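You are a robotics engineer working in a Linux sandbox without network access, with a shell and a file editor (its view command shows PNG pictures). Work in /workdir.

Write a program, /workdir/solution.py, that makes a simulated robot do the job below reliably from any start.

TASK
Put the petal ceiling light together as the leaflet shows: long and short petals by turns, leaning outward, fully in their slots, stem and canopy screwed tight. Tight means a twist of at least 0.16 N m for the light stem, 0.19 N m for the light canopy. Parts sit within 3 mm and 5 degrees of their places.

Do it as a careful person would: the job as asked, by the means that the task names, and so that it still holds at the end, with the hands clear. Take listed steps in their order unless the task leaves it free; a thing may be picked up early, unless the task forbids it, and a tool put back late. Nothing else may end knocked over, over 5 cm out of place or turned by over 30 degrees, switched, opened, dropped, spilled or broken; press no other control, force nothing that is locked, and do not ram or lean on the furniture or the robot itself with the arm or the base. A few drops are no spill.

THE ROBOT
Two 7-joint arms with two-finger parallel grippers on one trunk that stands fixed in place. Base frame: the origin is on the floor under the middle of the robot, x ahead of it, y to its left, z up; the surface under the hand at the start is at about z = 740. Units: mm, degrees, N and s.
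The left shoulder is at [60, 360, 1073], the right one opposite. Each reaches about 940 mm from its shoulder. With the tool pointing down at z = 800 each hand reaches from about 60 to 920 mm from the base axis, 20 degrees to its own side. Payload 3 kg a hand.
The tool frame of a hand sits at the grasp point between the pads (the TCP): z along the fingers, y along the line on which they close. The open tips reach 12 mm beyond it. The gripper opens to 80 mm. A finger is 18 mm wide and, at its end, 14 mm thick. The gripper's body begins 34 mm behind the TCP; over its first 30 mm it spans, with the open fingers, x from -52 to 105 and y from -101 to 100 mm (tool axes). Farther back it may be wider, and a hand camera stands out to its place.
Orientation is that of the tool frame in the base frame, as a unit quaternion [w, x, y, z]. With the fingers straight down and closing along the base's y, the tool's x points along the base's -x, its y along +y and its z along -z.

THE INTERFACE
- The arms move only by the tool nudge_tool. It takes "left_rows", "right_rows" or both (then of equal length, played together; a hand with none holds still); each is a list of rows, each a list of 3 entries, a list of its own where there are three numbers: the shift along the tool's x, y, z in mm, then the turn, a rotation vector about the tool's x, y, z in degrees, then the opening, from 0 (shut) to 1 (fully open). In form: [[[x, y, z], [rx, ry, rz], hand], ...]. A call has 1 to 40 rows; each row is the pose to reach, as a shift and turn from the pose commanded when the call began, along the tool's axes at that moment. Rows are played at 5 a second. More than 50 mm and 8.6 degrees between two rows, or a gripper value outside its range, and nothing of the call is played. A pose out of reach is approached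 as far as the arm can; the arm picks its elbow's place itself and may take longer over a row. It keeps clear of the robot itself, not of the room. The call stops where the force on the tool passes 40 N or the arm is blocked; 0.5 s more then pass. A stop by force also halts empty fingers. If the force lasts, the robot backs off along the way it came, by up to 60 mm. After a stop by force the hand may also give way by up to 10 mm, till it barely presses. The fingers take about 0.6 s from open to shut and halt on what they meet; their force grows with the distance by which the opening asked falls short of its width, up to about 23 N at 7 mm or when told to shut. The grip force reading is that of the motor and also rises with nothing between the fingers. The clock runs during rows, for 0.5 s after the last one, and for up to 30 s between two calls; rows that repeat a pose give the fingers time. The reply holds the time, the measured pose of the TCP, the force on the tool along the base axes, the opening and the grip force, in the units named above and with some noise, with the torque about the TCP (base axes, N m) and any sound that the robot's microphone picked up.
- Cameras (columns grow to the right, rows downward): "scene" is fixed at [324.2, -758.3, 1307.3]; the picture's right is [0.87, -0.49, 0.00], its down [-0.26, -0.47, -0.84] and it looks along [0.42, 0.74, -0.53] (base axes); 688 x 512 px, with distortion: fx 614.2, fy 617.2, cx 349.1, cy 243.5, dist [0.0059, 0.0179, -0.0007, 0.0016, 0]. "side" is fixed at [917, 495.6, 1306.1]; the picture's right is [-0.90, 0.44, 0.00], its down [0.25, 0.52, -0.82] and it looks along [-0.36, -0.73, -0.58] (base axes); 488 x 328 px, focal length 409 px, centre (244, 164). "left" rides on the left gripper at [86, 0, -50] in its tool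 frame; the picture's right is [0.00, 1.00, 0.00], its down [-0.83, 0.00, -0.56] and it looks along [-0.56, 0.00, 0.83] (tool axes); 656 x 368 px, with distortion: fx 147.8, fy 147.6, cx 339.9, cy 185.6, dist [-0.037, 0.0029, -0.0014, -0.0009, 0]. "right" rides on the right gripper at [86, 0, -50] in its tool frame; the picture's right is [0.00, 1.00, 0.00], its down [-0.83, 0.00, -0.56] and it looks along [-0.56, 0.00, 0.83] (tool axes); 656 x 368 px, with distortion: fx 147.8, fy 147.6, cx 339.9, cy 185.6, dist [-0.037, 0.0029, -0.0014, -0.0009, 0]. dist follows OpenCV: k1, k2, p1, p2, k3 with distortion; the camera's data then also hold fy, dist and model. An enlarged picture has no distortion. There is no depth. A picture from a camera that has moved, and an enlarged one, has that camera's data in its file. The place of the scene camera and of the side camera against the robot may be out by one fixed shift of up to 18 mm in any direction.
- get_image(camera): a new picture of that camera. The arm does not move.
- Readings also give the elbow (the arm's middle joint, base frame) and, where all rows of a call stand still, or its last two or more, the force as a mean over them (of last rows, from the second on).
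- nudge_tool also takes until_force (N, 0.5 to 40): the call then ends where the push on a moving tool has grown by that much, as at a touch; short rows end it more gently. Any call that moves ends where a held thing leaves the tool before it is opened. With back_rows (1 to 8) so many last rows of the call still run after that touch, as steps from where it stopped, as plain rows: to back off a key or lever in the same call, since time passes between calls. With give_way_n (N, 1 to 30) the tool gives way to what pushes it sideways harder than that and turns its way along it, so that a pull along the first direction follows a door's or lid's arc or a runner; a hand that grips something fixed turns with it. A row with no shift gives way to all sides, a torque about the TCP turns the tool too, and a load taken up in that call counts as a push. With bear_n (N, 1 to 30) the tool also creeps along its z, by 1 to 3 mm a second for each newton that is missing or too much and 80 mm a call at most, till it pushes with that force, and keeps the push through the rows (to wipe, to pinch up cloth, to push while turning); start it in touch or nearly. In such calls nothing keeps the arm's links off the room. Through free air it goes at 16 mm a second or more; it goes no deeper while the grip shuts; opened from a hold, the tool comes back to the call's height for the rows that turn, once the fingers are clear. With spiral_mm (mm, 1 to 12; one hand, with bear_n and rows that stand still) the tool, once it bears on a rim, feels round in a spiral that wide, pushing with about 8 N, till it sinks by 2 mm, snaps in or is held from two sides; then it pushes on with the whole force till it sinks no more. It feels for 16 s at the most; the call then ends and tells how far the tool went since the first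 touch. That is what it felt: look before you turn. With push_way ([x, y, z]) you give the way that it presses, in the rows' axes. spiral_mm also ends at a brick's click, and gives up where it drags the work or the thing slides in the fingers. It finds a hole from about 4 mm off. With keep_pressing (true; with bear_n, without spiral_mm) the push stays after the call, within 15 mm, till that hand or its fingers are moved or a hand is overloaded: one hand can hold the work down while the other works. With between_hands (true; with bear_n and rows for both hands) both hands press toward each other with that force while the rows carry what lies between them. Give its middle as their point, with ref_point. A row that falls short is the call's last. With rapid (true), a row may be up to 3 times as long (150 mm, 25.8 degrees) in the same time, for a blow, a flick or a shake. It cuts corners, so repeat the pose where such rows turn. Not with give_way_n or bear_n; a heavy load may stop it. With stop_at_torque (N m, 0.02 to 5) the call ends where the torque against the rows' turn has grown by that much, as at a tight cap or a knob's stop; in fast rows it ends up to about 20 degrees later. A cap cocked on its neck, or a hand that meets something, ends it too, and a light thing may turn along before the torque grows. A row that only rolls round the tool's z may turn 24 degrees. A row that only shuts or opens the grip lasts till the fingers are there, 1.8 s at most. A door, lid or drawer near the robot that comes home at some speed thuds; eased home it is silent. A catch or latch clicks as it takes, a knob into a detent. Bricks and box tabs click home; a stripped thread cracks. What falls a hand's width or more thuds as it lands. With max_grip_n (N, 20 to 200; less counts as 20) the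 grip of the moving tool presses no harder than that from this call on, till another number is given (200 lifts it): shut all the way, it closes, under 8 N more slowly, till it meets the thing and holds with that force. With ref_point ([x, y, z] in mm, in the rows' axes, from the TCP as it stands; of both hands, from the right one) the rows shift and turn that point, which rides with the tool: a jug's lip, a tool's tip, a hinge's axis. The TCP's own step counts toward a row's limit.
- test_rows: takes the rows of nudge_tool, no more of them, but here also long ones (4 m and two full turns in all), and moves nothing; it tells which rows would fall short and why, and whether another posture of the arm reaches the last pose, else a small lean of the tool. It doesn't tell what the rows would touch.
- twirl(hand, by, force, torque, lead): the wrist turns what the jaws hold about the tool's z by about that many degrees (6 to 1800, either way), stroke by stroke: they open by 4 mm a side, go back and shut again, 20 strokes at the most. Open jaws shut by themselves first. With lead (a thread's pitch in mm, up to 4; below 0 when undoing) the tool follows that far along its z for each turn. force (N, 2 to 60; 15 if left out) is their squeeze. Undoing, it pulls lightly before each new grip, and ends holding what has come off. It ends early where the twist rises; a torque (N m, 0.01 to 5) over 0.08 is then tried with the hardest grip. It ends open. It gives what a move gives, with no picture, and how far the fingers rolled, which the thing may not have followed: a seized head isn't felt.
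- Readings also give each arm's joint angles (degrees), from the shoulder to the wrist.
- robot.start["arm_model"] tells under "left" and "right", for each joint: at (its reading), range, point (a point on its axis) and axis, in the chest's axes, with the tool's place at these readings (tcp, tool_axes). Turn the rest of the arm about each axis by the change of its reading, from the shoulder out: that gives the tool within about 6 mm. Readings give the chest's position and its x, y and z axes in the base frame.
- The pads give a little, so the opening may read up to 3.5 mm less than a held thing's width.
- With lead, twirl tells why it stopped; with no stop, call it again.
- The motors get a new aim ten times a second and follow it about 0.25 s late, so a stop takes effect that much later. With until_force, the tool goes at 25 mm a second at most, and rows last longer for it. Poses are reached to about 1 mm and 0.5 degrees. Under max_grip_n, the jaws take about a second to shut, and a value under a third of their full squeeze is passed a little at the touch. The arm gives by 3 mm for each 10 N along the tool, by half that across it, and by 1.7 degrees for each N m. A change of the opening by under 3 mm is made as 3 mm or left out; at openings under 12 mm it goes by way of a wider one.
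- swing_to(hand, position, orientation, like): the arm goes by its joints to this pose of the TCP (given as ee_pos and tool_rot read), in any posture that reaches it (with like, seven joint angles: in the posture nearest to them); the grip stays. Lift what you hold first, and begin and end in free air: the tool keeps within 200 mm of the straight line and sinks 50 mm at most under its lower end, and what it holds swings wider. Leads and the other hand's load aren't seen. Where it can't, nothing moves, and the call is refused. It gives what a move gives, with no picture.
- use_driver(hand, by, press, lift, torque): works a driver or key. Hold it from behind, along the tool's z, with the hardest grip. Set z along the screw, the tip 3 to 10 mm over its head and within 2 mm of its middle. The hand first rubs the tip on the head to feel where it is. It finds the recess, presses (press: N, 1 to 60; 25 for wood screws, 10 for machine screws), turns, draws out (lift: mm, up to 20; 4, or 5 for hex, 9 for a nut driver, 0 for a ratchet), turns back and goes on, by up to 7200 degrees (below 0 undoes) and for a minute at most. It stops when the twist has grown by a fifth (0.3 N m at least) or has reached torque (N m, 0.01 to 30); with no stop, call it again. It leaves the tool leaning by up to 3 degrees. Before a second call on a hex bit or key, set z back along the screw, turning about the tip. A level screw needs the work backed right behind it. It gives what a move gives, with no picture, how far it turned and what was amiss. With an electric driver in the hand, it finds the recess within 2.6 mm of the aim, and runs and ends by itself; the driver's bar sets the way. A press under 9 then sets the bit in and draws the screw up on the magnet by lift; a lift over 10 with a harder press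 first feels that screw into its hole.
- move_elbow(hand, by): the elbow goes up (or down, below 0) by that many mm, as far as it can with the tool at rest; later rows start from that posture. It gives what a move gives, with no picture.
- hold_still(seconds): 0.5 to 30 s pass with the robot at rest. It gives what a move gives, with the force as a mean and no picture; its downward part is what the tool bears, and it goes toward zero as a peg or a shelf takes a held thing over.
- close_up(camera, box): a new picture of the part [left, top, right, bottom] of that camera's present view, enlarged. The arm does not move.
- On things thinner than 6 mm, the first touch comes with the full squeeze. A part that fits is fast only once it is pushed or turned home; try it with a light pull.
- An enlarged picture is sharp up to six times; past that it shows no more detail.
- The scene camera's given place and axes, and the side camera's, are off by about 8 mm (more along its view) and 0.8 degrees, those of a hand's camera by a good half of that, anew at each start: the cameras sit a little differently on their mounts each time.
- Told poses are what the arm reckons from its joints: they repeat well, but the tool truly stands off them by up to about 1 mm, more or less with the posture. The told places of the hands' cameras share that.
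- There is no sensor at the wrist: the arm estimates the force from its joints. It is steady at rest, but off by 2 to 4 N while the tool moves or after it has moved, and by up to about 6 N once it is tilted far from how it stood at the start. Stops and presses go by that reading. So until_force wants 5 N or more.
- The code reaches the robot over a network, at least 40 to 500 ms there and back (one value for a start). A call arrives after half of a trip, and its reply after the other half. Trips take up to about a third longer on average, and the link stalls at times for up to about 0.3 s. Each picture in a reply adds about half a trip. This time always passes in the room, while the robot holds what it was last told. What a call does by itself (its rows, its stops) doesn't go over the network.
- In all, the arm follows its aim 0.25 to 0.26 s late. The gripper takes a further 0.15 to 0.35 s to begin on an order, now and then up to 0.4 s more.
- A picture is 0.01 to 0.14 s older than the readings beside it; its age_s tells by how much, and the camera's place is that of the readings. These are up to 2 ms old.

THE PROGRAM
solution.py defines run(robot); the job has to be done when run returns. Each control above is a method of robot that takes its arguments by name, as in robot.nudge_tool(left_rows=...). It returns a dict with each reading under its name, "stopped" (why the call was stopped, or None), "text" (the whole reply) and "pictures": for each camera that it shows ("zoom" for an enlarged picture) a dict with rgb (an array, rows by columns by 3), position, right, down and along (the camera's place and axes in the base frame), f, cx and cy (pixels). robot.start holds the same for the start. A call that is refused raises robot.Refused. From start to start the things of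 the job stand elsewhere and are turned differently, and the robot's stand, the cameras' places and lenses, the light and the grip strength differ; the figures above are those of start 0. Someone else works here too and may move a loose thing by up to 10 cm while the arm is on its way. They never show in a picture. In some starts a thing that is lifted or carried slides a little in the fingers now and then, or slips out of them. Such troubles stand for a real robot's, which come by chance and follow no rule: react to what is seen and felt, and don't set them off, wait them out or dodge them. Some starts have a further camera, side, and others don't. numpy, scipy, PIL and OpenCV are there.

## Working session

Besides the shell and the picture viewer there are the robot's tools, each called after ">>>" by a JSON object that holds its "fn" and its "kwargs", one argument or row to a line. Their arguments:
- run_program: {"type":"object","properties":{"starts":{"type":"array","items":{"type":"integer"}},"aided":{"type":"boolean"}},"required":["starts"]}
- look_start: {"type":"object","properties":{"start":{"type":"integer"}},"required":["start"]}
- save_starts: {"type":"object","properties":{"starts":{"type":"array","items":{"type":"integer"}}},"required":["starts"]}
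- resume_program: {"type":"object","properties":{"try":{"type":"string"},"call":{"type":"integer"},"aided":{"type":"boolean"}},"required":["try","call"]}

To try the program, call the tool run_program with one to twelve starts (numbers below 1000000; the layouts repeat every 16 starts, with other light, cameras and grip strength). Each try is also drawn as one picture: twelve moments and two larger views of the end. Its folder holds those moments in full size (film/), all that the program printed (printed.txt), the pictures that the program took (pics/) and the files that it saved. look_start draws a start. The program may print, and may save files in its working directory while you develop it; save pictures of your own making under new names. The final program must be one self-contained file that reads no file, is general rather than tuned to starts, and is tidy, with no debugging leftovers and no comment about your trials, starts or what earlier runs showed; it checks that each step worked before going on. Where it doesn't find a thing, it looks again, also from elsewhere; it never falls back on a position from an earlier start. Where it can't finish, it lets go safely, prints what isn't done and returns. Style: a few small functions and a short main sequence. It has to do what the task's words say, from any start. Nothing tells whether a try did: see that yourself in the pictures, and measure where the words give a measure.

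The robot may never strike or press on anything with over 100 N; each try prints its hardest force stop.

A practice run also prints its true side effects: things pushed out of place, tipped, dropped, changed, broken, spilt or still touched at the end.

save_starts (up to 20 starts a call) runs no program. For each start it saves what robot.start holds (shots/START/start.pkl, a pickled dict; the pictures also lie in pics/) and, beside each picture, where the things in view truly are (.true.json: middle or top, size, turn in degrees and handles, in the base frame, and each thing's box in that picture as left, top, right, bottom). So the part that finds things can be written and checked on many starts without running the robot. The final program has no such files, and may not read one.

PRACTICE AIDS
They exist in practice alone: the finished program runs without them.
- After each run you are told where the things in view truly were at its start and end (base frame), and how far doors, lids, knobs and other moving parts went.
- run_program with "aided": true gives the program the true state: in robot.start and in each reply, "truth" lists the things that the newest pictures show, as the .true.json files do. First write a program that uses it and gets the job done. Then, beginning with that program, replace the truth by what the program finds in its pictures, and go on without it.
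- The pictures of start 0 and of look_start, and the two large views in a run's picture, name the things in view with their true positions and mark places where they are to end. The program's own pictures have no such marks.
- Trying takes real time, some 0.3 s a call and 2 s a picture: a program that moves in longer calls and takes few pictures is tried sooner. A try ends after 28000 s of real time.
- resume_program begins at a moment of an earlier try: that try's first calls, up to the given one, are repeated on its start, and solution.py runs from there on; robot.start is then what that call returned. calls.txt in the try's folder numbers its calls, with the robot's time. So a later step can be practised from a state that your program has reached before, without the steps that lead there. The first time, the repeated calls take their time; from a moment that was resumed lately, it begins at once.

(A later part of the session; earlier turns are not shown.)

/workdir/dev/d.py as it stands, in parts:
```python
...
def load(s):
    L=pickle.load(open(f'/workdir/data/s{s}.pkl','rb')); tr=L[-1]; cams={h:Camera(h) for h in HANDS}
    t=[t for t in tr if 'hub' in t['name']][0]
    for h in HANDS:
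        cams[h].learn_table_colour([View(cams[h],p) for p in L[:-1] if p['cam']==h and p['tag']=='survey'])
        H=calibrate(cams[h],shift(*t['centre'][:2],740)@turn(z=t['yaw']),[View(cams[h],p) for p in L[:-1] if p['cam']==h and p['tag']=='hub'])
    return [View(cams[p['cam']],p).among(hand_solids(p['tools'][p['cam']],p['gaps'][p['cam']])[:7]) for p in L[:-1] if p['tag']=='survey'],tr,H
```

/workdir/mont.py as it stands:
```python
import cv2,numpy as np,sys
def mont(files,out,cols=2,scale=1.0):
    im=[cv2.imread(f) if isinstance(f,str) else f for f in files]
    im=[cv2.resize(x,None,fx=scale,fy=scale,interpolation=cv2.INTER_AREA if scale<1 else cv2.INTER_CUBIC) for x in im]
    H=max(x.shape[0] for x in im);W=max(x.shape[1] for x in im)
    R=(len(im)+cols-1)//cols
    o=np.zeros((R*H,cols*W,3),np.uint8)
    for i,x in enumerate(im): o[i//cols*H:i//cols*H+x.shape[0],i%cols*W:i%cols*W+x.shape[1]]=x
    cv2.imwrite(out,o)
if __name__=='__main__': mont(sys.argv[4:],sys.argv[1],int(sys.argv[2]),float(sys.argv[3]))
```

```bash
cd /workdir && cat dev/d.py dev/t6.py; cat dev/lib0.py dev/lib2.py
```

```text
import sys,glob,pickle,time; sys.path.insert(0,'/workdir')
for _f in sorted(glob.glob('/workdir/src/*.py')): exec(compile(open(_f).read(),_f,'exec'))
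from mont import mont
np.set_printoptions(precision=2,suppress=True,linewidth=160)
def show(view,things,sc=1,crop=None):
    im=cv2.resize(view.rgb[...,::-1],None,fx=sc,fy=sc,interpolation=cv2.INTER_CUBIC)
    for s,w in things:
        for u in view.project(outline(view,s,w)[0]): cv2.circle(im,tuple(((u+.5)*sc*16-8).astype(int)),8 if sc<2 else 12,(255,255,0),-1,cv2.LINE_AA,4)
    return im
def load(s):
    L=pickle.load(open(f'/workdir/data/s{s}.pkl','rb')); tr=L[-1]; cams={h:Camera(h) for h in HANDS}
    t=[t for t in tr if 'hub' in t['name']][0]
    for h in HANDS:
        cams[h].learn_table_colour([View(cams[h],p) for p in L[:-1] if p['cam']==h and p['tag']=='survey'])
        H=calibrate(cams[h],shift(*t['centre'][:2],740)@turn(z=t['yaw']),[View(cams[h],p) for p in L[:-1] if p['cam']==h and p['tag']=='hub'])
    return [View(cams[p['cam']],p).among(hand_solids(p['tools'][p['cam']],p['gaps'][p['cam']])[:7]) for p in L[:-1] if p['tag']=='survey'],tr,H
exec(open('/workdir/dev/d.py').read())
def reg(z): return (290,-660,742),(1020,600,z)
for s in map(int,sys.argv[1:]):
    V,tr,H=load(s); V0=V; known=[]; print('==',s-16)
    def go(shape,n,z,upright=None,key=None):
        global V
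        t=time.time(); R=search(shape,V,n,reg(z),known,upright); out=[]
        for P,sup in R:
            c=moved(P,shape.middle); T=[np.array(x['centre']) for x in tr if key and all(k in x['name'] for k in key.split())]
            e=min(length(c-x) for x in T) if T else -1
            out.append(f'{c.round().astype(int)} s{sup:.2f} e{e:.0f}'+(' !!!' if e>3.5 or sup<.55 else '')+(f' y{twist(P)[5]:.1f}' if shape is LEAFLET else '')); known.append((shape,P))
        print(shape.name,f'{time.time()-t:.0f}s',len(R),*out); V=[v.among([(shape,P) for P,_ in R]) for v in V]
    yaws=[turn(z=a) for a in range(0,180,6)]
    go(HUB,1,780,[turn(z=a) for a in range(0,36,6)]); go(RACK,2,775,yaws,'block'); go(BOARD,1,760,yaws); go(LEAFLET,2,765,[shift(-15)])
    up=[shift(z=z) for z in(0,8,22)]
    go(CANOPY,1,810,up,'canopy'); go(RING,1,810,up,'ring'); go(STEM,1,900,up,'stem'); go(SHORT,5,865,None,'short'); go(LONG,5,895,None,'long')
    pickle.dump([(sh.name,P) for sh,P in known],open(f'data/k{s}.pkl','wb'))
    V=V0; mont([show(V[i],known)[::-1,::-1] for i in(12,3,13,4)],f'v/k{s}.png',2)
#(V[i].camera,dict(rgb=V[i].rgb,position=V[i].told[:3,3],right=V[i].told[:3,0],down=V[i].told[:3,1],along=V[i].told[:3,2],f=V[i].focal,cx=V[i].centre[0]+.5,cy=V[i].centre[1]+.5)),known)[::-1,::-1] for i in(12,3,13,4)],f'v/k{s}.png',2)
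import time, pickle, numpy as np, cv2
from scipy.spatial.transform import Rotation as Rot
def rv(v): return Rot.from_rotvec(np.radians(v)).as_matrix()
def T(p=(0,0,0),R=None):
    M=np.eye(4); M[:3,3]=p
    if R is not None: M[:3,:3]=R
    return M
def inv(M): return T(-M[:3,:3].T@M[:3,3],M[:3,:3].T)
DOWN=np.diag([-1.,1,-1])
def down(yaw=0,pitch=0,roll=0): return rv([0,0,yaw])@rv([0,-pitch,0])@rv([roll,0,0])@DOWN
MOUNT=T([86,0,-50],np.array([[0,1,0],[-0.8275,0,-0.5614],[-0.5614,0,0.8275]]).T)
def cam_T(p): return T(p['position'],np.array([p['right'],p['down'],p['along']]).T)
class Rig:
    def __init__(s,robot):
        s.robot=robot; s.r=robot.start; s.open={h:min(1,s.r[h+'_finger_gap']/79.9) for h in('left','right')}; s.log=[]; s.truth=s.r.get('truth')
    def call(s,name,**k):
        r=getattr(s.robot,name)(**k)
        if 'left_ee_pos' in r: s.r=r
        if r.get('truth'): s.truth=r['truth']
        return r
    def pose(s,h):
        q=s.r[h+'_tool_rot']; return T(s.r[h+'_ee_pos'],Rot.from_quat([*q[1:],q[0]]).as_matrix())
    def rows(s,h,goal,step=40,turn=7.5,opening=None):
        D=inv(s.pose(h))@goal; w=np.degrees(Rot.from_matrix(D[:3,:3]).as_rotvec())
        n=int(max(1,np.ceil(np.linalg.norm(D[:3,3])/step),np.ceil(np.linalg.norm(w)/turn)))
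        o=s.open[h] if opening is None else opening; s.open[h]=o
        return [[(D[:3,3]*i/n).tolist(),(w*i/n).tolist(),o] for i in range(1,n+1)]
    def move(s,h,goal,step=40,turn=7.5,opening=None,**k):
        rows=s.rows(h,goal,step,turn,opening)
        while len(rows)>39:
            s.call('nudge_tool',**{h+'_rows':rows[:39]},**k); rows=s.rows(h,goal,step,turn,opening)
        r=s.call('nudge_tool',**{h+'_rows':rows+rows[-1:]},**k)
        e=inv(s.pose(h))@goal
        if np.linalg.norm(e[:3,3])>3 and not r['stopped']: print('short',h,e[:3,3].round(1))
        return r
    def grip(s,h,o,**k):
        s.open[h]=o; return s.call('nudge_tool',**{h+'_rows':[[[0,0,0],[0,0,0],o]]*3},**k)
    def zoom(s,cam,target,half,tag=''):
        p0=s.robot.start['pictures'][cam]
        if cam in('left','right'): C=s.pose(cam)@MOUNT
        else: C=cam_T(p0)
        x=(inv(C)@[*target,1])[:3]; H,W=p0['rgb'].shape[:2]
        c=x[:2]/x[2]; r2=c@c; d=p0.get('dist',[0]*5)
        u=c*(1+d[0]*r2+d[1]*r2*r2)*p0['f']+[p0['cx'],p0['cy']]; hh=half/x[2]*p0['f']
        hw=hh*W/H
        box=[max(0,u[0]-hw),max(0,u[1]-hh),min(W,u[0]+hw),min(H,u[1]+hh)]
        return s.box(cam,box,tag)
    def box(s,cam,box,tag=''):
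        r=s.call('close_up',camera=cam,box=[int(round(b)) for b in box]); p=dict(r['pictures']['zoom'],cam=cam,tag=tag,box=box,tools={h:s.pose(h) for h in('left','right')},gaps={h:s.r[h+'_finger_gap'] for h in('left','right')},joints={h:s.r[h+'_joint angles'] for h in('left','right')},truth=r.get('truth'))
        s.log.append(p); return p
    def image(s,cam,tag=''):
        r=s.call('get_image',camera=cam); p=dict(r['pictures'][cam],cam=cam,tag=tag,tools={h:s.pose(h) for h in('left','right')},gaps={h:s.r[h+'_finger_gap'] for h in('left','right')},truth=r.get('truth')); s.log.append(p); return p
    def look(s,h,target,dist,yaw,pitch,roll=0):
        R=down(yaw,pitch,roll); C=T((0,0,0),R)@MOUNT
        return s.move(h,T(np.array(target)-C[:3,2]*dist-C[:3,3],R))
    def save(s): pickle.dump(s.log,open('log.pkl','wb'))
def thing(truth,name,near=None):
    c=[t for t in truth if name in t['name']]
    return min(c,key=lambda t:np.linalg.norm(np.array(t['centre'][:2])-near)) if near is not None else c[0]
def edgegrasp(shape,station,tilt,flip,deep=3):
    i=int(station); a,b=shape.spine[i],shape.spine[i+1]; p=a+(b-a)*(station-i)
    ch=shape.spine[-1]-shape.spine[1]; d=unit([ch[0],0,ch[1]]); n=np.array([d[2],0,-d[0]])
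    z=-n*np.cos(np.radians(tilt))+d*np.sin(np.radians(tilt))
    return tool_pose(np.array([p[0],0,p[1]])-z*deep,z,[0,flip,0]),p[2]
def meet(K,ha,ga,hb,gb,at=(450,0,930)):
    R=Rotation.random(1500,random_state=1).as_matrix(); mid=(ga[:3,3]+gb[:3,3])/2
    P=np.tile(np.eye(4),(len(R),1,1)); P[:,:3,:3]=R; P[:,:3,3]=np.array(at)-R@mid
    qa,oa=K[ha].solve(P@ga); qb,ob=K[hb].solve(P@gb)
    cost=sum(length(q-np.r_[Kinematics.REST,-45]) for q in(qa,qb))+1e3*~(oa&ob)
    s=1 if ha=='left' else -1
    cost+=200*(s*(P@ga)[:,1,2]-s*(P@gb)[:,1,2])+100*((P@ga)[:,2,2]+(P@gb)[:,2,2])
    i=cost.argmin(); print('meet',cost[i].round(),qa[i].round(),qb[i].round(),(P[i]@ga)[:3,2],(P[i]@gb)[:3,2]); return P[i],qa[i],qb[i]
def swing(g,h,G,q):
    x=Rotation.from_matrix(G[:3,:3]).as_quat(); t=g.r['time']
    try: r=g.call('swing_to',hand=h,position=G[:3,3].tolist(),orientation=[x[3],*x[:3]],like=q.tolist()); print('swing',round(r['time']-t,1),twist(inverse(G)@g.pose(h)),r[h+'_joint angles'],extra(r))
    except g.robot.Refused as e: print('refused',e); g.move(h,G)
def inhand(g,h,shape,held,tag,cam=None):
    P=g.pose(h)@held; v=vw(g,cam or h,moved(P,shape.middle),shape.radius+12); P2,s=fit(shape,P,[v],(8,6,4,2,1,.6,.6)); print(tag,twist(inverse(P@shift(*shape.middle))@P2@shift(*shape.middle)),round(s,2)); show(v,[(shape,P2)],tag); return inverse(g.pose(h))@P2
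```

```bash
cd /workdir && cat dev/lib1.py dev/e8.py dev/e7.py dev/e2.py; cat tr.py; python3 tr.py | head -120
```

```text
np.set_printoptions(precision=2,suppress=True,linewidth=160)
CAM={n:Camera(n) for n in('left','right','scene')}
FINGER=Shape("finger","white",[oblong(24,30,-36)+[0,0,0],oblong(20,15,-10),oblong(20,15,12.5)])
def vw(g,h,target,half,tag=''):
    p=g.zoom(h,target,half,tag); v=View(CAM[h],p)
    if h!='scene':
        gap=g.r[h+'_finger_gap']; v=v.without([(FINGER,g.pose(h)@shift(0,s*(gap/2+7),0)) for s in(-1,1)])
    return v
NP=[0]
def show(view,things,name):
    sc=1; im=view.rgb[...,::-1].copy(); m=view.open==0; im[m]=im[m]*.8+[30,0,30]
    for s,w in things:
        for u in view.project(outline(view,s,w)[0]): cv2.circle(im,tuple((u*16).astype(int)),8,(255,255,0),-1,cv2.LINE_AA,4)
    NP[0]+=1; cv2.imwrite(f'o{NP[0]:02d}_{name}.png',im)
def calib(g,h,H0):
    hub=H0[:3,3]+[0,0,26]; base=np.degrees(np.arctan2(hub[1]-(360 if h=='left' else -360),hub[0]-60)); V=[]
    for yaw,pitch,d in[(0,15,290),(-70,0,290),(0,-10,270),(70,0,290)]:
        g.look(h,hub,d,base*.7+yaw,pitch); V.append(vw(g,h,hub,62))
    return calibrate(CAM[h],H0,V)
def locate(g,h,shape,P,leeway,half,views=((0,0,230),(40,0,230),(-30,0,230))):
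    c=moved(P,shape.middle); V=[]
    for yaw,pitch,d in views: g.look(h,c,d,yaw,pitch); V.append(vw(g,h,c,half))
    P2,s=fit(shape,P,V,(8,5,3,2,1,.6),leeway); print(shape.name,twist(inverse(P)@P2),s); show(V[0],[(shape,P2)],shape.name); return P2
def st(g,h,tag=''):
    r=g.r; print(tag,'t',r['time'],r[h+'_ee_pos'],'F',r[h+'_contact_force'],'T',r[h+'_torque'],'gap',r[h+'_finger_gap'],r[h+'_grip_force'],extra(r))
def extra(r): return (' | '.join(l for l in r['text'].split('\n') if not l.startswith(('time','left_','right_','chest','left joints','right joints'))))[:400]
def exact(g,h,goal,**k):
    g.move(h,goal,**k); g.move(h,goal,**k)
def tipgrasp(shape,depth,side):
    a,b=shape.spine[-2],shape.spine[-1]; d=unit([b[0]-a[0],0,b[1]-a[1]]); n=np.array([d[2],0,-d[0]])
    return tool_pose(np.array([b[0],0,b[1]])-d*depth,-d,n*side)
def run(robot):
    g=Rig(robot); S=robot.start; chest=pose(S['chest position'],np.transpose(S['chest axes'])); K={h:Kinematics(S['arm_model'][h],chest) for h in HANDS}
    try:
        home={'left':T([400,450,1100],down()),'right':T([400,-450,1100],down())}
        g.move('left',home['left']); H=calib(g,'right',shift(644,-115,740)@turn(z=76)); g.move('right',home['right'])
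        H2=calib(g,'left',H); print(twist(H),twist(H2)); g.move('left',home['left'])
        for shape,c,yaw,a,b,station,tilt in((LONG,[721,-270,746],125,'right','left',4.8,15),(SHORT,[503,-10,746],-78,'left','right',4.3,15)):
            P=shift(*c)@turn(z=yaw)@turn(y=120)@turn(z=180)@shift(*-shape.middle)
            P=locate(g,a,shape,P,FREE,85,((0,0,220),(50,0,220),(-50,0,220)))
            ga,w=edgegrasp(shape,station,tilt,1)
            if (ga[:3,0]@[.5,0,.87])>0: ga,w=edgegrasp(shape,station,tilt,-1)
            G=P@ga; q,ok=K[a].solve(G@shift(z=-120)); print(ok,G[:3,3]); g.grip(a,(w+14)/80); swing(g,a,G@shift(z=-120),q[0])
            g.move(a,G@shift(z=-20)); exact(g,a,G,until_force=10); st(g,a,'at'); g.grip(a,0); st(g,a,'grip'); held=inverse(g.pose(a))@P
            g.move(a,shift(z=130)@g.pose(a),step=20); st(g,a,'up'); held=inhand(g,a,shape,held,'lifted')
            gb=tipgrasp(shape,6,1); M,qa,qb=meet(K,a,inverse(held),b,gb)
            swing(g,a,M@inverse(held),qa); held=inhand(g,a,shape,held,'atmeet')
            G=g.pose(a)@held@gb; g.grip(b,.3); swing(g,b,G@shift(z=-90),qb); h2=inhand(g,a,shape,held,'byb',b)
            G=g.pose(a)@h2@gb
            print(robot.test_rows(**{b+'_rows':g.rows(b,G,10)})['text'])
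            g.move(b,G@shift(z=-25)); st(g,b,'near'); exact(g,b,G,step=10,until_force=8); st(g,b,'there'); print(twist(inverse(G)@g.pose(b)))
            show(vw(g,'scene',G[:3,3],160),[],'meet'); h2=inhand(g,a,shape,h2,'there',b)
            g.grip(b,0); st(g,b,'pinch'); st(g,a,'giver'); hb=inverse(g.pose(b))@g.pose(a)@h2
            g.grip(a,(w+20)/80); st(g,b,'released'); g.move(a,g.pose(a)@shift(z=-70)); st(g,a,'back'); hb=inhand(g,b,shape,hb,'taken'); print('vs nominal',twist(hb@gb))
            g.move(a,home[a]); D=T([480,-50 if b=='right' else 60,1000],down()); swing(g,b,D,K[b].solve(D)[0][0]); hb=inhand(g,b,shape,hb,'down')
            D=T([400,-600 if b=='right' else 20,900],down()); g.move(b,D); g.grip(b,1); g.move(b,home[b])
    finally: g.save()
def tt(g):
    g.box('scene',[220,150,480,350])
    return [(t['centre'],t['yaw']) for w in('hub','stem','canopy') for t in g.truth if w in t['name']]
def sh(g,h,tag):
    r=g.r; e=extra(r)[:110]; t=tt(g)
    print(tag,r[h+'_ee_pos'],'F',r[h+'_contact_force'],'Tz',r[h+'_torque'][2],'j7',r[h+'_joint angles'][6],'hub',t[0][0][:2],[y for c,y in t],e)
def roll(g,h,a,o,n=8,**k): g.call('nudge_tool',**{h+'_rows':[[[0,0,0],[0,0,a*min(i,n)/n],o] for i in range(1,n+1)]},**k)
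def run(robot):
    g=Rig(robot); h='right'; c=g.pose(h)[:2,3]
    r=g.call('twirl',hand=h,by=900,force=10,torque=.07,lead=1.25); sh(g,h,'tw')
    g.open[h]=.45
    for lev in(.1,.15,.2,.25):
        exact(g,h,T([*c,901],down(60)),opening=.45); g.grip(h,0)
        g.call('nudge_tool',right_rows=[[[0,0,0],[0,0,0],0]]*5,bear_n=18,keep_pressing=True)
        roll(g,h,24,0,12,bear_n=18,stop_at_torque=lev); sh(g,h,f'lev{lev}'); g.grip(h,.45)
    g.move(h,T([*c,1010],down(60)),opening=1)
    hub=np.array(tt(g)[1][0])+[-1.3,-.2,0]
    G=T([789,-260,774.5],down(90)); g.move(h,T([789,-260,1010],down(90))); g.move(h,shift(z=40)@G); exact(g,h,G); g.grip(h,0); g.move(h,T([789,-260,1010],down(90)))
    g.move(h,T([*hub[:2],1010],down(90))); exact(g,h,T([*hub[:2],964],down(90))); g.move(h,T([*hub[:2],955],down(90)),step=1,until_force=6); sh(g,h,'on stud')
    for k in range(3):
        r=g.call('twirl',hand=h,by=1800,force=5,torque=.07,lead=1.25); sh(g,h,'tw')
        if r['stopped']: break
    g.open[h]=1; g.grip(h,1); c=g.pose(h)[:3,3]
    for f,lev in((8,.1),(8,.15),(8,.2),(8,.25),(8,.3),(8,.35),(8,.45),(0,.1),(0,.15),(0,.2),(0,.3)):
        c=np.array(tt(g)[1][0])+[-1.3,-.2,0]; c[2]=953.5
        exact(g,h,T(c,down(90)),opening=.9); g.grip(h,0); k={}
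        if f: g.call('nudge_tool',right_rows=[[[0,0,0],[0,0,0],0]]*5,bear_n=f,keep_pressing=True); k=dict(bear_n=f)
        roll(g,h,20,0,10,stop_at_torque=lev,**k); sh(g,h,f'f{f} lev{lev}'); g.grip(h,.9)
def run(robot):
    g=Rig(robot); tr={}
    def note():
        for t in g.truth: tr.setdefault((t['name'],tuple(t['centre'])),t)
    note()
    try:
        park={'left':T([350,480,1100],down()),'right':T([350,-560,1100],down())}
        g.move('left',park['left'])
        for h,ys in(('right',(-480,-300,-120)),('left',(360,200,40))):
            k=0
            for y in ys:
                row=[(330,1100,-20),(500,1100,-15),(650,1070,0)]
                for x,z,pitch in (row if k%2==0 else row[::-1]):
                    R=down(0,pitch); g.move(h,T(np.array([x,y,z])-R@MOUNT[:3,3],R)); c=170+(0 if pitch else -25)
                    g.box(h,[340-170,c-97,340+170,c+97],'survey'); note()
                k+=1
            hub=np.array(thing(list(tr.values()),'hub')['centre'],float); hub[2]=765
            base=np.degrees(np.arctan2(hub[1]-(360 if h=='left' else -360),hub[0]-60))
            for yaw,pitch,d in[(0,15,290),(-70,0,290),(0,-10,270),(70,0,290)]:
                g.look(h,hub,d,base*.7+yaw,pitch); g.zoom(h,hub,62,'hub')
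            g.move(h,T(g.pose(h)[:3,3]*[1,1,0]+[0,0,1060],down()))
            g.move(h,park[h])
        g.box('scene',[0,0,688,512],'scene'); note()
        g.log.append(list(tr.values()))
    finally: g.save()
import json,glob,pickle
def truth(s):
    out={}
    for f in sorted(glob.glob(f'shots/{s}/pics/*.true.json')):
        for t in json.load(open(f))['things']:
            out[(t['name'],tuple(t['centre']))]=t
    return sorted(out.values(),key=lambda t:t['name'])
if __name__=='__main__':
  for s in range(16):
    d=pickle.load(open(f'shots/{s}/start.pkl','rb'))
    print('==',s,d['left_ee_pos'],d['right_ee_pos'],d['chest position'],list(d['pictures']))
    print('; '.join(f"{t['name'].split()[0][:2]}{t['name'].split()[-1][:3]} {' '.join(str(int(c)) for c in t['centre'])} y{int(t['yaw'])} t{t['tilt']}" for t in truth(s) if 'mini' not in t['name'] and any(w in t['name'] for w in('petal','light'))))
== 0 [576.6, 204.2, 1036.5] [431.7, -281.5, 986.9] [-0.0, -0.2, 1073.1] ['scene', 'right', 'left', 'side']
cehub 644 -115 772 y76 t0; lican 790 -260 766 y90 t0; liste 790 -180 817 y90 t0; lopet 551 -275 746 y-162 t120; lopet 579 -434 813 y-83 t3; lopet 721 -270 746 y125 t120; lopet 702 -419 813 y-83 t3; lopet 763 -412 813 y-83 t3; oprin 482 -194 755 y76 t0; shpet 798 116 751 y39 t63; shpet 747 22 797 y90 t3; shpet 702 172 746 y-155 t120; shpet 655 120 746 y151 t120; shpet 503 -10 746 y-78 t120
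== 1 [501.2, 206.9, 1002.8] [452.5, -274.3, 1011.7] [0.1, -0.2, 1072.9] ['scene', 'right', 'left', 'side']
cehub 597 -24 772 y-98 t0; coblo 680 164 751 y98 t0; lican 840 -160 766 y90 t0; liste 840 -80 817 y90 t0; lopet 519 -331 746 y97 t120; lopet 673 -198 767 y-171 t87; lopet 735 -292 813 y-90 t3; lopet 797 -292 813 y-90 t3; lopet 782 -443 746 y56 t120; oprin 733 -103 755 y-4 t0; shpet 803 180 797 y98 t3; shpet 742 171 797 y98 t3; shpet 681 162 797 y98 t3; shpet 740 41 748 y120 t117; shpet 552 163 773 y-54 t63
== 2 [590.1, 121.0, 985.3] [497.3, -378.3, 1075.5] [-0.0, -0.0, 1073.0] ['scene', 'right', 'left', 'side']
cehub 590 -123 772 y21 t0; coblo 656 37 751 y85 t0; lican 840 -258 766 y-156 t0; liste 836 -191 817 y92 t0; lopet 460 -277 756 y115 t63; lopet 599 -461 748 y-135 t116; lopet 706 -303 746 y-172 t120; lopet 775 -396 813 y-85 t3; lopet 837 -390 813 y-85 t3; oprin 833 -111 763 y92 t0; shpet 779 24 797 y85 t3; shpet 690 -103 746 y-67 t120; shpet 656 35 797 y85 t3; shpet 594 40 797 y85 t3; shpet 478 72 746 y-106 t120
== 3 [619.8, 279.8, 1091.8] [375.0, -638.2, 1040.8] [-0.2, -0.0, 1072.8] ['scene', 'right', 'left', 'side']
cehub 688 -16 772 y-91 t0; lican 821 -122 766 y-135 t0; liste 840 -30 817 y90 t0; lopet 548 -193 746 y83 t120; lopet 668 -166 746 y10 t120; lopet 711 -274 813 y-88 t3; lopet 773 -272 813 y-88 t3; lopet 835 -269 813 y-88 t3; oprin 575 44 755 y65 t0; shpet 807 229 773 y-120 t63; shpet 735 75 748 y-36 t117; shpet 717 215 797 y84 t3; shpet 655 222 797 y84 t3; shpet 591 283 751 y52 t106
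== 4 [587.0, 144.3, 1007.8] [563.4, -302.6, 1081.7] [-0.0, 0.3, 1073.0] ['scene', 'right', 'left', 'side']
cehub 516 -128 772 y106 t0; lican 795 -243 766 y90 t0; liste 795 -163 817 y90 t0; lopet 384 -315 746 y-52 t120; lopet 623 -392 813 y-90 t3; lopet 669 -240 756 y100 t63; lopet 747 -392 813 y-90 t3; lopet 809 -392 813 y-90 t3; oprin 671 -134 755 y-17 t0; shpet 833 104 748 y109 t117; shpet 661 -81 746 y-12 t120; shpet 685 22 797 y90 t3; shpet 623 22 797 y90 t3; shpet 398 52 746 y-83 t120
== 5 [485.6, 169.5, 1021.5] [487.3, -289.0, 1078.9] [0.1, 0.0, 1073.1] ['scene', 'right', 'left', 'side']
cehub 669 -119 772 y-101 t0; coblo 685 125 751 y90 t0; lican 780 -146 766 y-11 t0; liste 790 -80 817 y90 t0; lopet 480 -263 751 y99 t107; lopet 563 -327 753 y-149 t104; lopet 676 -289 813 y-95 t3; lopet 738 -295 813 y-95 t3; lopet 799 -301 813 y-95 t3; oprin 484 -60 755 y-134 t0; shpet 882 159 748 y96 t122; shpet 747 122 797 y90 t3; shpet 685 122 797 y90 t3; shpet 606 238 746 y-158 t120; shpet 458 115 746 y-169 t120
== 6 [595.9, 150.6, 1079.7] [458.4, -271.9, 1050.1] [0.0, -0.1, 1073.0] ['scene', 'right', 'left', 'side']
brblo 573 -243 751 y-75 t0; cehub 361 -302 772 y-71 t0; coblo 611 114 751 y93 t0; lican 797 -175 766 y-174 t0; liste 785 -102 817 y91 t0; lopet 472 -326 753 y-107 t101; lopet 515 -266 813 y-75 t3; lopet 575 -251 813 y-75 t3; lopet 635 -432 746 y-50 t120; lopet 695 -220 813 y-75 t3; oprin 690 -14 755 y144 t0; shpet 735 119 797 y93 t3; shpet 673 115 797 y93 t3; shpet 611 111 797 y93 t3; shpet 549 108 797 y93 t3; shpet 547 -37 746 y-24 t120
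== 7 [554.0, 266.2, 1015.9] [580.9, -206.0, 1005.5] [0.1, 0.0, 1073.0] ['scene', 'right', 'left', 'side']
brblo 685 -185 751 y-90 t0; cehub 589 21 772 y-85 t0; lican 790 -60 766 y90 t0; liste 790 20 817 y90 t0; lopet 492 -227 748 y-114 t116; lopet 550 -121 748 y69 t116; lopet 719 -71 748 y170 t116; lopet 747 -192 813 y-90 t3; lopet 809 -192 813 y-90 t3; oprin 728 79 755 y171 t0; shpet 864 274 747 y82 t120; shpet 722 301 748 y14 t117; shpet 621 131 746 y0 t120; shpet 580 223 773 y87 t63; shpet 419 266 746 y-103 t120
== 8 [496.4, 180.8, 1089.1] [507.0, -245.2, 1003.2] [0.1, 0.1, 1073.1] ['scene', 'right', 'left', 'side']
brblo 630 -260 751 y-84 t0; cehub 578 -37 772 y-71 t0; lican 790 -110 766 y90 t0; liste 790 -30 817 y90 t0; lopet 595 -326 747 y-145 t119; lopet 570 -274 813 y-84 t3; lopet 631 -267 813 y-84 t3; lopet 799 -411 746 y-12 t120; lopet 755 -254 813 y-84 t3; oprin 696 -101 755 y12 t0; shpet 809 172 797 y90 t3; shpet 675 64 746 y31 t120; shpet 685 172 797 y90 t3; shpet 623 172 797 y90 t3; shpet 453 136 746 y-93 t120
== 9 [549.1, 248.7, 1013.6] [521.1, -144.9, 1089.9] [-0.1, 0.1, 1073.0] ['scene', 'right', 'left', 'side']
cehub 555 -32 772 y11 t0; coblo 661 212 751 y92 t0; lican 774 -79 766 y177 t0; liste 790 20 817 y90 t0; lopet 414 -184 746 y121 t120; lopet 623 -192 813 y-90 t3; lopet 659 -46 748 y-110 t116; lopet 747 -192 813 y-90 t3; lopet 733 -341 746 y-131 t120; oprin 517 323 755 y55 t0; shpet 855 322 746 y176 t120; shpet 723 211 797 y92 t3; shpet 651 112 746 y-45 t120; shpet 552 94 746 y-26 t120; shpet 456 155 746 y-124 t120
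== 10 [604.0, 205.7, 999.5] [592.7, -238.5, 1005.7] [0.0, -0.1, 1072.8] ['scene', 'right', 'left', 'side']
cehub 592 -43 772 y-127 t0; coblo 700 223 751 y91 t0; lican 831 -145 766 y94 t0; liste 825 -65 817 y94 t0; lopet 441 -98 746 y-101 t120; lopet 656 -281 813 y-91 t3; lopet 718 -282 813 y-91 t3; lopet 780 -284 813 y-91 t3; lopet 842 -285 813 y-91 t3; oprin 719 -72 755 y148 t0; shpet 937 259 752 y-159 t103; shpet 781 211 773 y73 t63; shpet 653 140 748 y171 t117; shpet 638 220 797 y91 t3; shpet 581 122 746 y-134 t120
== 11 [569.0, 257.2, 989.9] [608.8, -224.6, 1086.1] [-0.1, 0.2, 1073.3] ['scene', 'right', 'left', 'side']
cehub 537 -43 772 y169 t0; coblo 685 175 751 y90 t0; lican 757 -105 766 y93 t0; liste 753 -25 817 y93 t0; lopet 407 -125 746 y108 t120; lopet 623 -242 813 y-90 t3; lopet 685 -242 813 y-90 t3; lopet 747 -242 813 y-90 t3; lopet 809 -242 813 y-90 t3; oprin 651 -78 755 y-115 t0; shpet 816 281 748 y126 t118; shpet 747 172 797 y90 t3; shpet 700 281 751 y85 t63; shpet 583 235 748 y41 t117; shpet 440 176 748 y-118 t117
== 12 [583.5, 352.0, 1009.7] [520.7, -156.3, 992.2] [0.0, -0.1, 1072.8] ['scene', 'right', 'left', 'side']
brblo 655 -196 751 y-93 t0; cehub 672 61 772 y17 t0; lican 790 -60 766 y90 t0; liste 790 20 817 y90 t0; lopet 547 -285 746 y145 t120; lopet 619 -128 764 y-142 t98; lopet 654 -204 813 y-93 t3; lopet 716 -208 813 y-93 t3; lopet 778 -211 813 y-93 t3; oprin 790 100 763 y90 t0; shpet 846 314 746 y165 t120; shpet 746 341 748 y142 t117; shpet 691 164 748 y-139 t117; shpet 451 77 746 y-36 t120; shpet 519 193 748 y133 t117
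== 13 [508.8, 107.3, 997.7] [439.8, -275.1, 1030.8] [0.0, -0.1, 1073.0] ['scene', 'right', 'left', 'side']
cehub 508 -98 772 y-177 t0; coblo 735 75 751 y90 t0; lican 778 -229 766 y86 t0; liste 783 -149 817 y86 t0; lopet 611 -507 760 y-41 t69; lopet 636 -199 746 y-146 t120; lopet 691 -392 813 y-68 t3; lopet 749 -369 813 y-68 t3; lopet 806 -346 813 y-68 t3; oprin 586 186 755 y-58 t0; shpet 859 72 797 y90 t3; shpet 861 175 746 y64 t120; shpet 735 72 797 y90 t3; shpet 624 -20 746 y-30 t120; shpet 578 72 753 y147 t100
== 14 [578.0, 235.8, 1050.9] [560.4, -246.3, 1015.4] [-0.1, 0.0, 1073.1] ['scene', 'right', 'left', 'side']
brblo 735 -134 751 y-90 t0; cehub 568 -3 772 y21 t0; coblo 692 297 751 y81 t0; lican 840 -10 766 y90 t0; liste 840 70 817 y90 t0; lopet 451 -187 746 y-36 t120; lopet 673 -142 813 y-90 t3; lopet 778 -220 746 y-154 t120; lopet 797 -142 813 y-90 t3; lopet 859 -142 813 y-90 t3; oprin 734 24 755 y64 t0; shpet 814 275 797 y81 t3; shpet 753 285 797 y81 t3; shpet 733 109 748 y-5 t117; shpet 662 97 746 y39 t120; shpet 560 95 746 y29 t120
== 15 [511.3, 221.9, 1074.5] [561.5, -167.0, 998.1] [-0.1, 0.1, 1073.0] ['scene', 'right', 'left', 'side']
brblo 581 -252 751 y-82 t0; cehub 677 34 772 y15 t0; lican 766 -100 766 y-125 t0; liste 791 -30 817 y89 t0; lopet 515 -334 748 y-141 t116; lopet 521 -268 813 y-82 t3; lopet 518 -206 753 y64 t103; lopet 644 -252 813 y-82 t3; lopet 705 -243 813 y-82 t3; oprin 538 286 755 y-135 t0; shpet 809 172 797 y90 t3; shpet 747 172 797 y90 t3; shpet 685 172 797 y90 t3; shpet 623 172 797 y90 t3; shpet 450 12 746 y-119 t120
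```

View /workdir/start0/pics/000_scene.png

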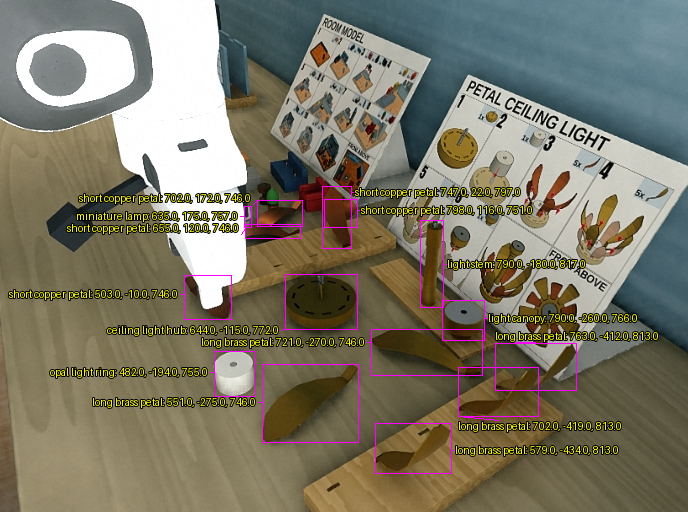

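```bash
cd /workdir && (for s in 16 17 18 19 20 21 22 23; do python3 dev/t6.py $s; done > v/t6a.txt 2>&1 &) ; cd /workdir && (for s in 24 25 26 27 28 29 30 31; do python3 dev/t6.py $s; done > v/t6b.txt 2>&1 &) ; echo started
```

```text
started
```

```bash
cd /workdir && python3 -c "
import pickle,numpy as np
d=pickle.load(open('shots/0/start.pkl','rb'))
for h in('left','right'):
    m=d['arm_model'][h]; print(h,m['range'],m['at']); print(np.round(m['point']).tolist()); print(np.round(m['axis'],2).tolist())
for s in (16,21,23,26,28):
    tr=pickle.load(open(f'data/s{s}.pkl','rb'))[-1]
    print(s,'; '.join(f\"{t['name']} {[int(c) for c in t['centre']]} {[int(c) for c in t['size']]}\" for t in tr if not any(w in t['name'] for w in('petal','light'))))
"; sleep 420; cat v/t6a.txt v/t6b.txt | grep -E '==|!!!|Error' | cut -c1-260
```

```text
left [[-164.0, 164.0], [-99.0, 99.0], [-164.0, 164.0], [6.0, 174.0], [-164.0, 164.0], [-33.0, 179.0], [-209.0, 119.0]] [11.72, 0.73, 5.09, 122.94, -0.1, 56.38, 16.75]
[[60.0, 360.0, 0.0], [60.0, 360.0, 0.0], [64.0, 359.0, 316.0], [143.0, 335.0, 315.0], [493.0, 230.0, 171.0], [493.0, 230.0, 171.0], [577.0, 204.0, 64.0]]
[[0.0, 0.0, -1.0], [0.2, 0.98, 0.0], [-0.01, 0.0, -1.0], [0.29, 0.96, -0.0], [-0.8, 0.24, 0.55], [0.29, 0.96, 0.0], [0.0, -0.0, 1.0]]
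right [[-164.0, 164.0], [-99.0, 99.0], [-164.0, 164.0], [6.0, 174.0], [-164.0, 164.0], [-33.0, 179.0], [-209.0, 119.0]] [6.27, -22.65, 5.85, 155.68, 3.09, 46.88, 9.53]
[[60.0, -360.0, 0.0], [60.0, -360.0, 0.0], [-61.0, -373.0, 292.0], [13.0, -357.0, 323.0], [345.0, -296.0, 121.0], [345.0, -296.0, 121.0], [432.0, -282.0, 14.0]]
[[0.0, 0.0, 1.0], [-0.11, 0.99, 0.0], [-0.38, -0.04, 0.92], [-0.2, 0.98, -0.04], [0.72, 0.12, -0.68], [-0.17, 0.99, 0.0], [0.0, 0.0, -1.0]]
16 miniature lamp [635, 175, 757] [23, 23, 35]; miniature plant [700, 200, 764] [24, 24, 48]; miniature orange cushion [555, 350, 753] [27, 15, 27]; miniature yellow cushion [565, 275, 753] [27, 15, 27]; miniature tray [620, 340, 748] [36, 24, 16]; miniature ottoman [695, 330, 756] [54, 50, 33]; miniature sofa [780, 305, 762] [100, 50, 44]; miniature side table [700, 240, 761] [26, 26, 43]; miniature armchair [779, 186, 764] [48, 46, 48]; room model base [620, 550, 757] [290, 226, 34]
21 miniature lamp [635, 275, 757] [23, 23, 35]; miniature orange cushion [555, 450, 753] [27, 15, 27]; miniature yellow cushion [565, 375, 753] [27, 15, 27]; miniature log box [630, 355, 750] [32, 22, 20]; miniature side table [700, 340, 761] [26, 26, 43]; miniature sofa [780, 405, 762] [100, 50, 44]; miniature plant [705, 265, 764] [24, 24, 48]; miniature armchair [780, 285, 764] [48, 46, 48]
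23 miniature lamp [635, 375, 757] [23, 23, 35]; miniature plant [705, 365, 764] [24, 24, 48]; miniature yellow cushion [565, 475, 753] [27, 15, 27]; miniature orange cushion [555, 550, 753] [27, 15, 27]; miniature armchair [780, 385, 764] [48, 46, 48]
26 miniature lamp [685, 325, 757] [23, 23, 35]; miniature orange cushion [605, 500, 753] [27, 15, 27]; miniature yellow cushion [615, 425, 753] [27, 15, 27]; miniature plant [755, 315, 764] [24, 24, 48]; miniature side table [750, 390, 761] [26, 26, 43]
28 miniature lamp [635, 375, 757] [23, 23, 35]; miniature yellow cushion [565, 475, 753] [27, 15, 27]; miniature orange cushion [555, 550, 753] [27, 15, 27]; miniature armchair [782, 385, 764] [48, 46, 48]; miniature plant [718, 399, 751] [24, 24, 48]
== 0
short petal 12s 5 [503  -8 746] s0.93 e2 [655 120 747] s0.89 e1 [797 115 752] s0.82 e1 [503  -8 744] s0.61 e3 [502  -7 756] s0.52 e11 !!!
long petal 19s 5 [ 580 -431  813] s0.98 e3 [ 552 -273  746] s0.84 e3 [ 764 -408  812] s0.83 e4 !!! [ 721 -274  760] s0.41 e15 !!! [ 722 -265  751] s0.37 e8 !!!
== 1
long petal 18s 5 [ 781 -443  745] s0.89 e2 [ 734 -291  813] s0.77 e1 [ 796 -292  813] s0.65 e1 [ 785 -446  740] s0.52 e8 !!! [ 517 -332  747] s0.45 e2 !!!
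== 2
long petal 18s 5 [ 462 -277  758] s0.81 e3 [ 776 -395  814] s0.81 e1 [ 601 -460  743] s0.40 e6 !!! [ 465 -277  741] s0.40 e15 !!! [ 774 -412  850] s0.34 e40 !!!
== 3
long petal 17s 5 [ 667 -165  746] s0.95 e1 [ 710 -272  812] s0.95 e3 [ 547 -192  745] s0.94 e2 [ 667 -166  746] s0.42 e1 !!! [ 668 -167  761] s0.37 e15 !!!
== 4
long petal 18s 5 [ 670 -241  756] s0.95 e2 [ 384 -316  744] s0.91 e2 [ 624 -393  812] s0.88 e2 [ 748 -393  812] s0.83 e2 [ 387 -313  759] s0.45 e14 !!!
== 5
rack 7s 2 [686 124 751] s0.75 e1 [ 678 -282  752] s0.53 e1 !!!
short petal 11s 5 [883 159 746] s0.99 e2 [459 115 745] s0.96 e2 [607 239 744] s0.95 e2 [748 122 796] s0.81 e1 [880 170 761] s0.58 e17 !!!
== 6
stem 6s 1 [ 784 -102  828] s0.60 e11 !!!
long petal 17s 5 [ 634 -432  745] s0.98 e1 [ 514 -265  812] s0.86 e2 [ 574 -250  812] s0.85 e2 [ 694 -218  813] s0.80 e2 [ 636 -429  756] s0.37 e10 !!!
== 7
rack 3s 2 [687 225 752] s0.76 e2 [ 686 -182  754] s0.75 e4 !!!
board 4s 1 [794  65 740] s0.52 e-1 !!!
leaflet 6s 2 [930  13 868] s0.60 e-1 y0.0 [927 449 872] s0.54 e-1 !!! y-0.1
canopy 5s 1 [790 -58 769] s0.69 e4 !!!
stem 4s 1 [789  20 822] s0.63 e5 !!!
short petal 11s 5 [420 267 745] s0.99 e2 [724 301 748] s0.97 e2 [581 223 775] s0.88 e3 [622 131 746] s0.83 e1 [422 267 753] s0.57 e8 !!!
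long petal 17s 5 [719 -68 750] s0.80 e3 [ 550 -119  750] s0.79 e3 [ 747 -189  815] s0.78 e4 !!! [726 -70 748] s0.43 e7 !!! [719 -76 767] s0.42 e20 !!!
== 8
leaflet 5s 2 [921 -25 873] s0.65 e-1 y0.2 [926 398 871] s0.52 e-1 !!! y-0.1
short petal 10s 5 [674  64 745] s0.93 e1 [623 171 796] s0.89 e1 [685 171 796] s0.84 e1 [809 171 797] s0.72 e1 [455 137 755] s0.54 e10 !!!
long petal 14s 5 [ 569 -273  813] s0.91 e2 [ 799 -411  744] s0.88 e2 [ 630 -267  813] s0.81 e1 [ 754 -254  811] s0.78 e2 [ 594 -326  748] s0.42 e1 !!!
== 9
rack 3s 2 [661 213 752] s0.80 e1 [ 689 -186  749] s0.76 e4 !!!
leaflet 6s 2 [925  13 871] s0.57 e-1 y-0.0 [927 331 868] s0.47 e-1 !!! y-0.0
canopy 4s 1 [777 -80 763] s0.63 e4 !!!
stem 7s 1 [794  21 814] s0.57 e5 !!!
short petal 10s 5 [456 157 746] s0.96 e2 [552  95 746] s0.90 e1 [650 114 747] s0.87 e2 [723 212 797] s0.79 e1 [455 155 757] s0.54 e11 !!!
long petal 18s 5 [ 735 -342  744] s0.86 e3 [ 416 -184  745] s0.82 e2 [ 625 -192  812] s0.74 e2 [661 -44 744] s0.73 e5 !!! [ 416 -184  755] s0.41 e9 !!!
== 10
leaflet 4s 2 [976 507 873] s0.71 e-1 y-0.2 [980 -29 870] s0.50 e-1 !!! y0.2
short petal 12s 5 [937 259 753] s0.86 e2 [654 141 746] s0.82 e2 [782 211 773] s0.79 e1 [933 253 759] s0.62 e11 !!! [580 123 754] s0.50 e8 !!!
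long petal 16s 5 [441 -95 745] s0.75 e3 [ 840 -281  813] s0.65 e5 !!! [ 655 -278  813] s0.63 e3 [ 717 -279  812] s0.57 e4 !!! [442 -94 759] s0.41 e14 !!!
== 11
leaflet 5s 2 [926 -41 868] s0.65 e-1 y-0.0 [928 437 867] s0.51 e-1 !!! y-0.2
long petal 18s 5 [ 407 -124  744] s0.94 e2 [ 685 -241  813] s0.83 e1 [ 623 -241  812] s0.80 e2 [ 408 -126  766] s0.47 e20 !!! [ 410 -125  762] s0.46 e16 !!!
== 12
rack 6s 2 [684 225 751] s0.79 e1 [ 658 -196  751] s0.55 e3 !!!
board 4s 1 [790  20 743] s0.50 e-1 !!!
canopy 8s 1 [ 843 -103  784] s0.37 e71 !!!
short petal 6s 5 [519 193 747] s0.97 e1 [450  78 747] s0.91 e2 [745 341 747] s0.91 e1 [691 165 747] s0.90 e2 [741 338 759] s0.65 e13 !!!
long petal 16s 5 [ 551 -285  745] s0.77 e4 !!! [ 621 -127  764] s0.75 e2 [ 658 -203  813] s0.64 e4 !!! [ 719 -206  813] s0.60 e4 !!! [ 542 -284  745] s0.37 e5 !!!
== 13
short petal 11s 5 [624 -20 745] s0.98 e1 [860  71 796] s0.91 e1 [579  71 752] s0.90 e2 [736  72 796] s0.81 e2 [583  72 740] s0.76 e14 !!!
== 14
long petal 18s 5 [ 451 -186  746] s0.94 e1 [ 777 -219  745] s0.88 e2 [ 797 -140  812] s0.84 e2 [ 673 -140  813] s0.80 e2 [ 457 -193  752] s0.34 e10 !!!
== 15
```

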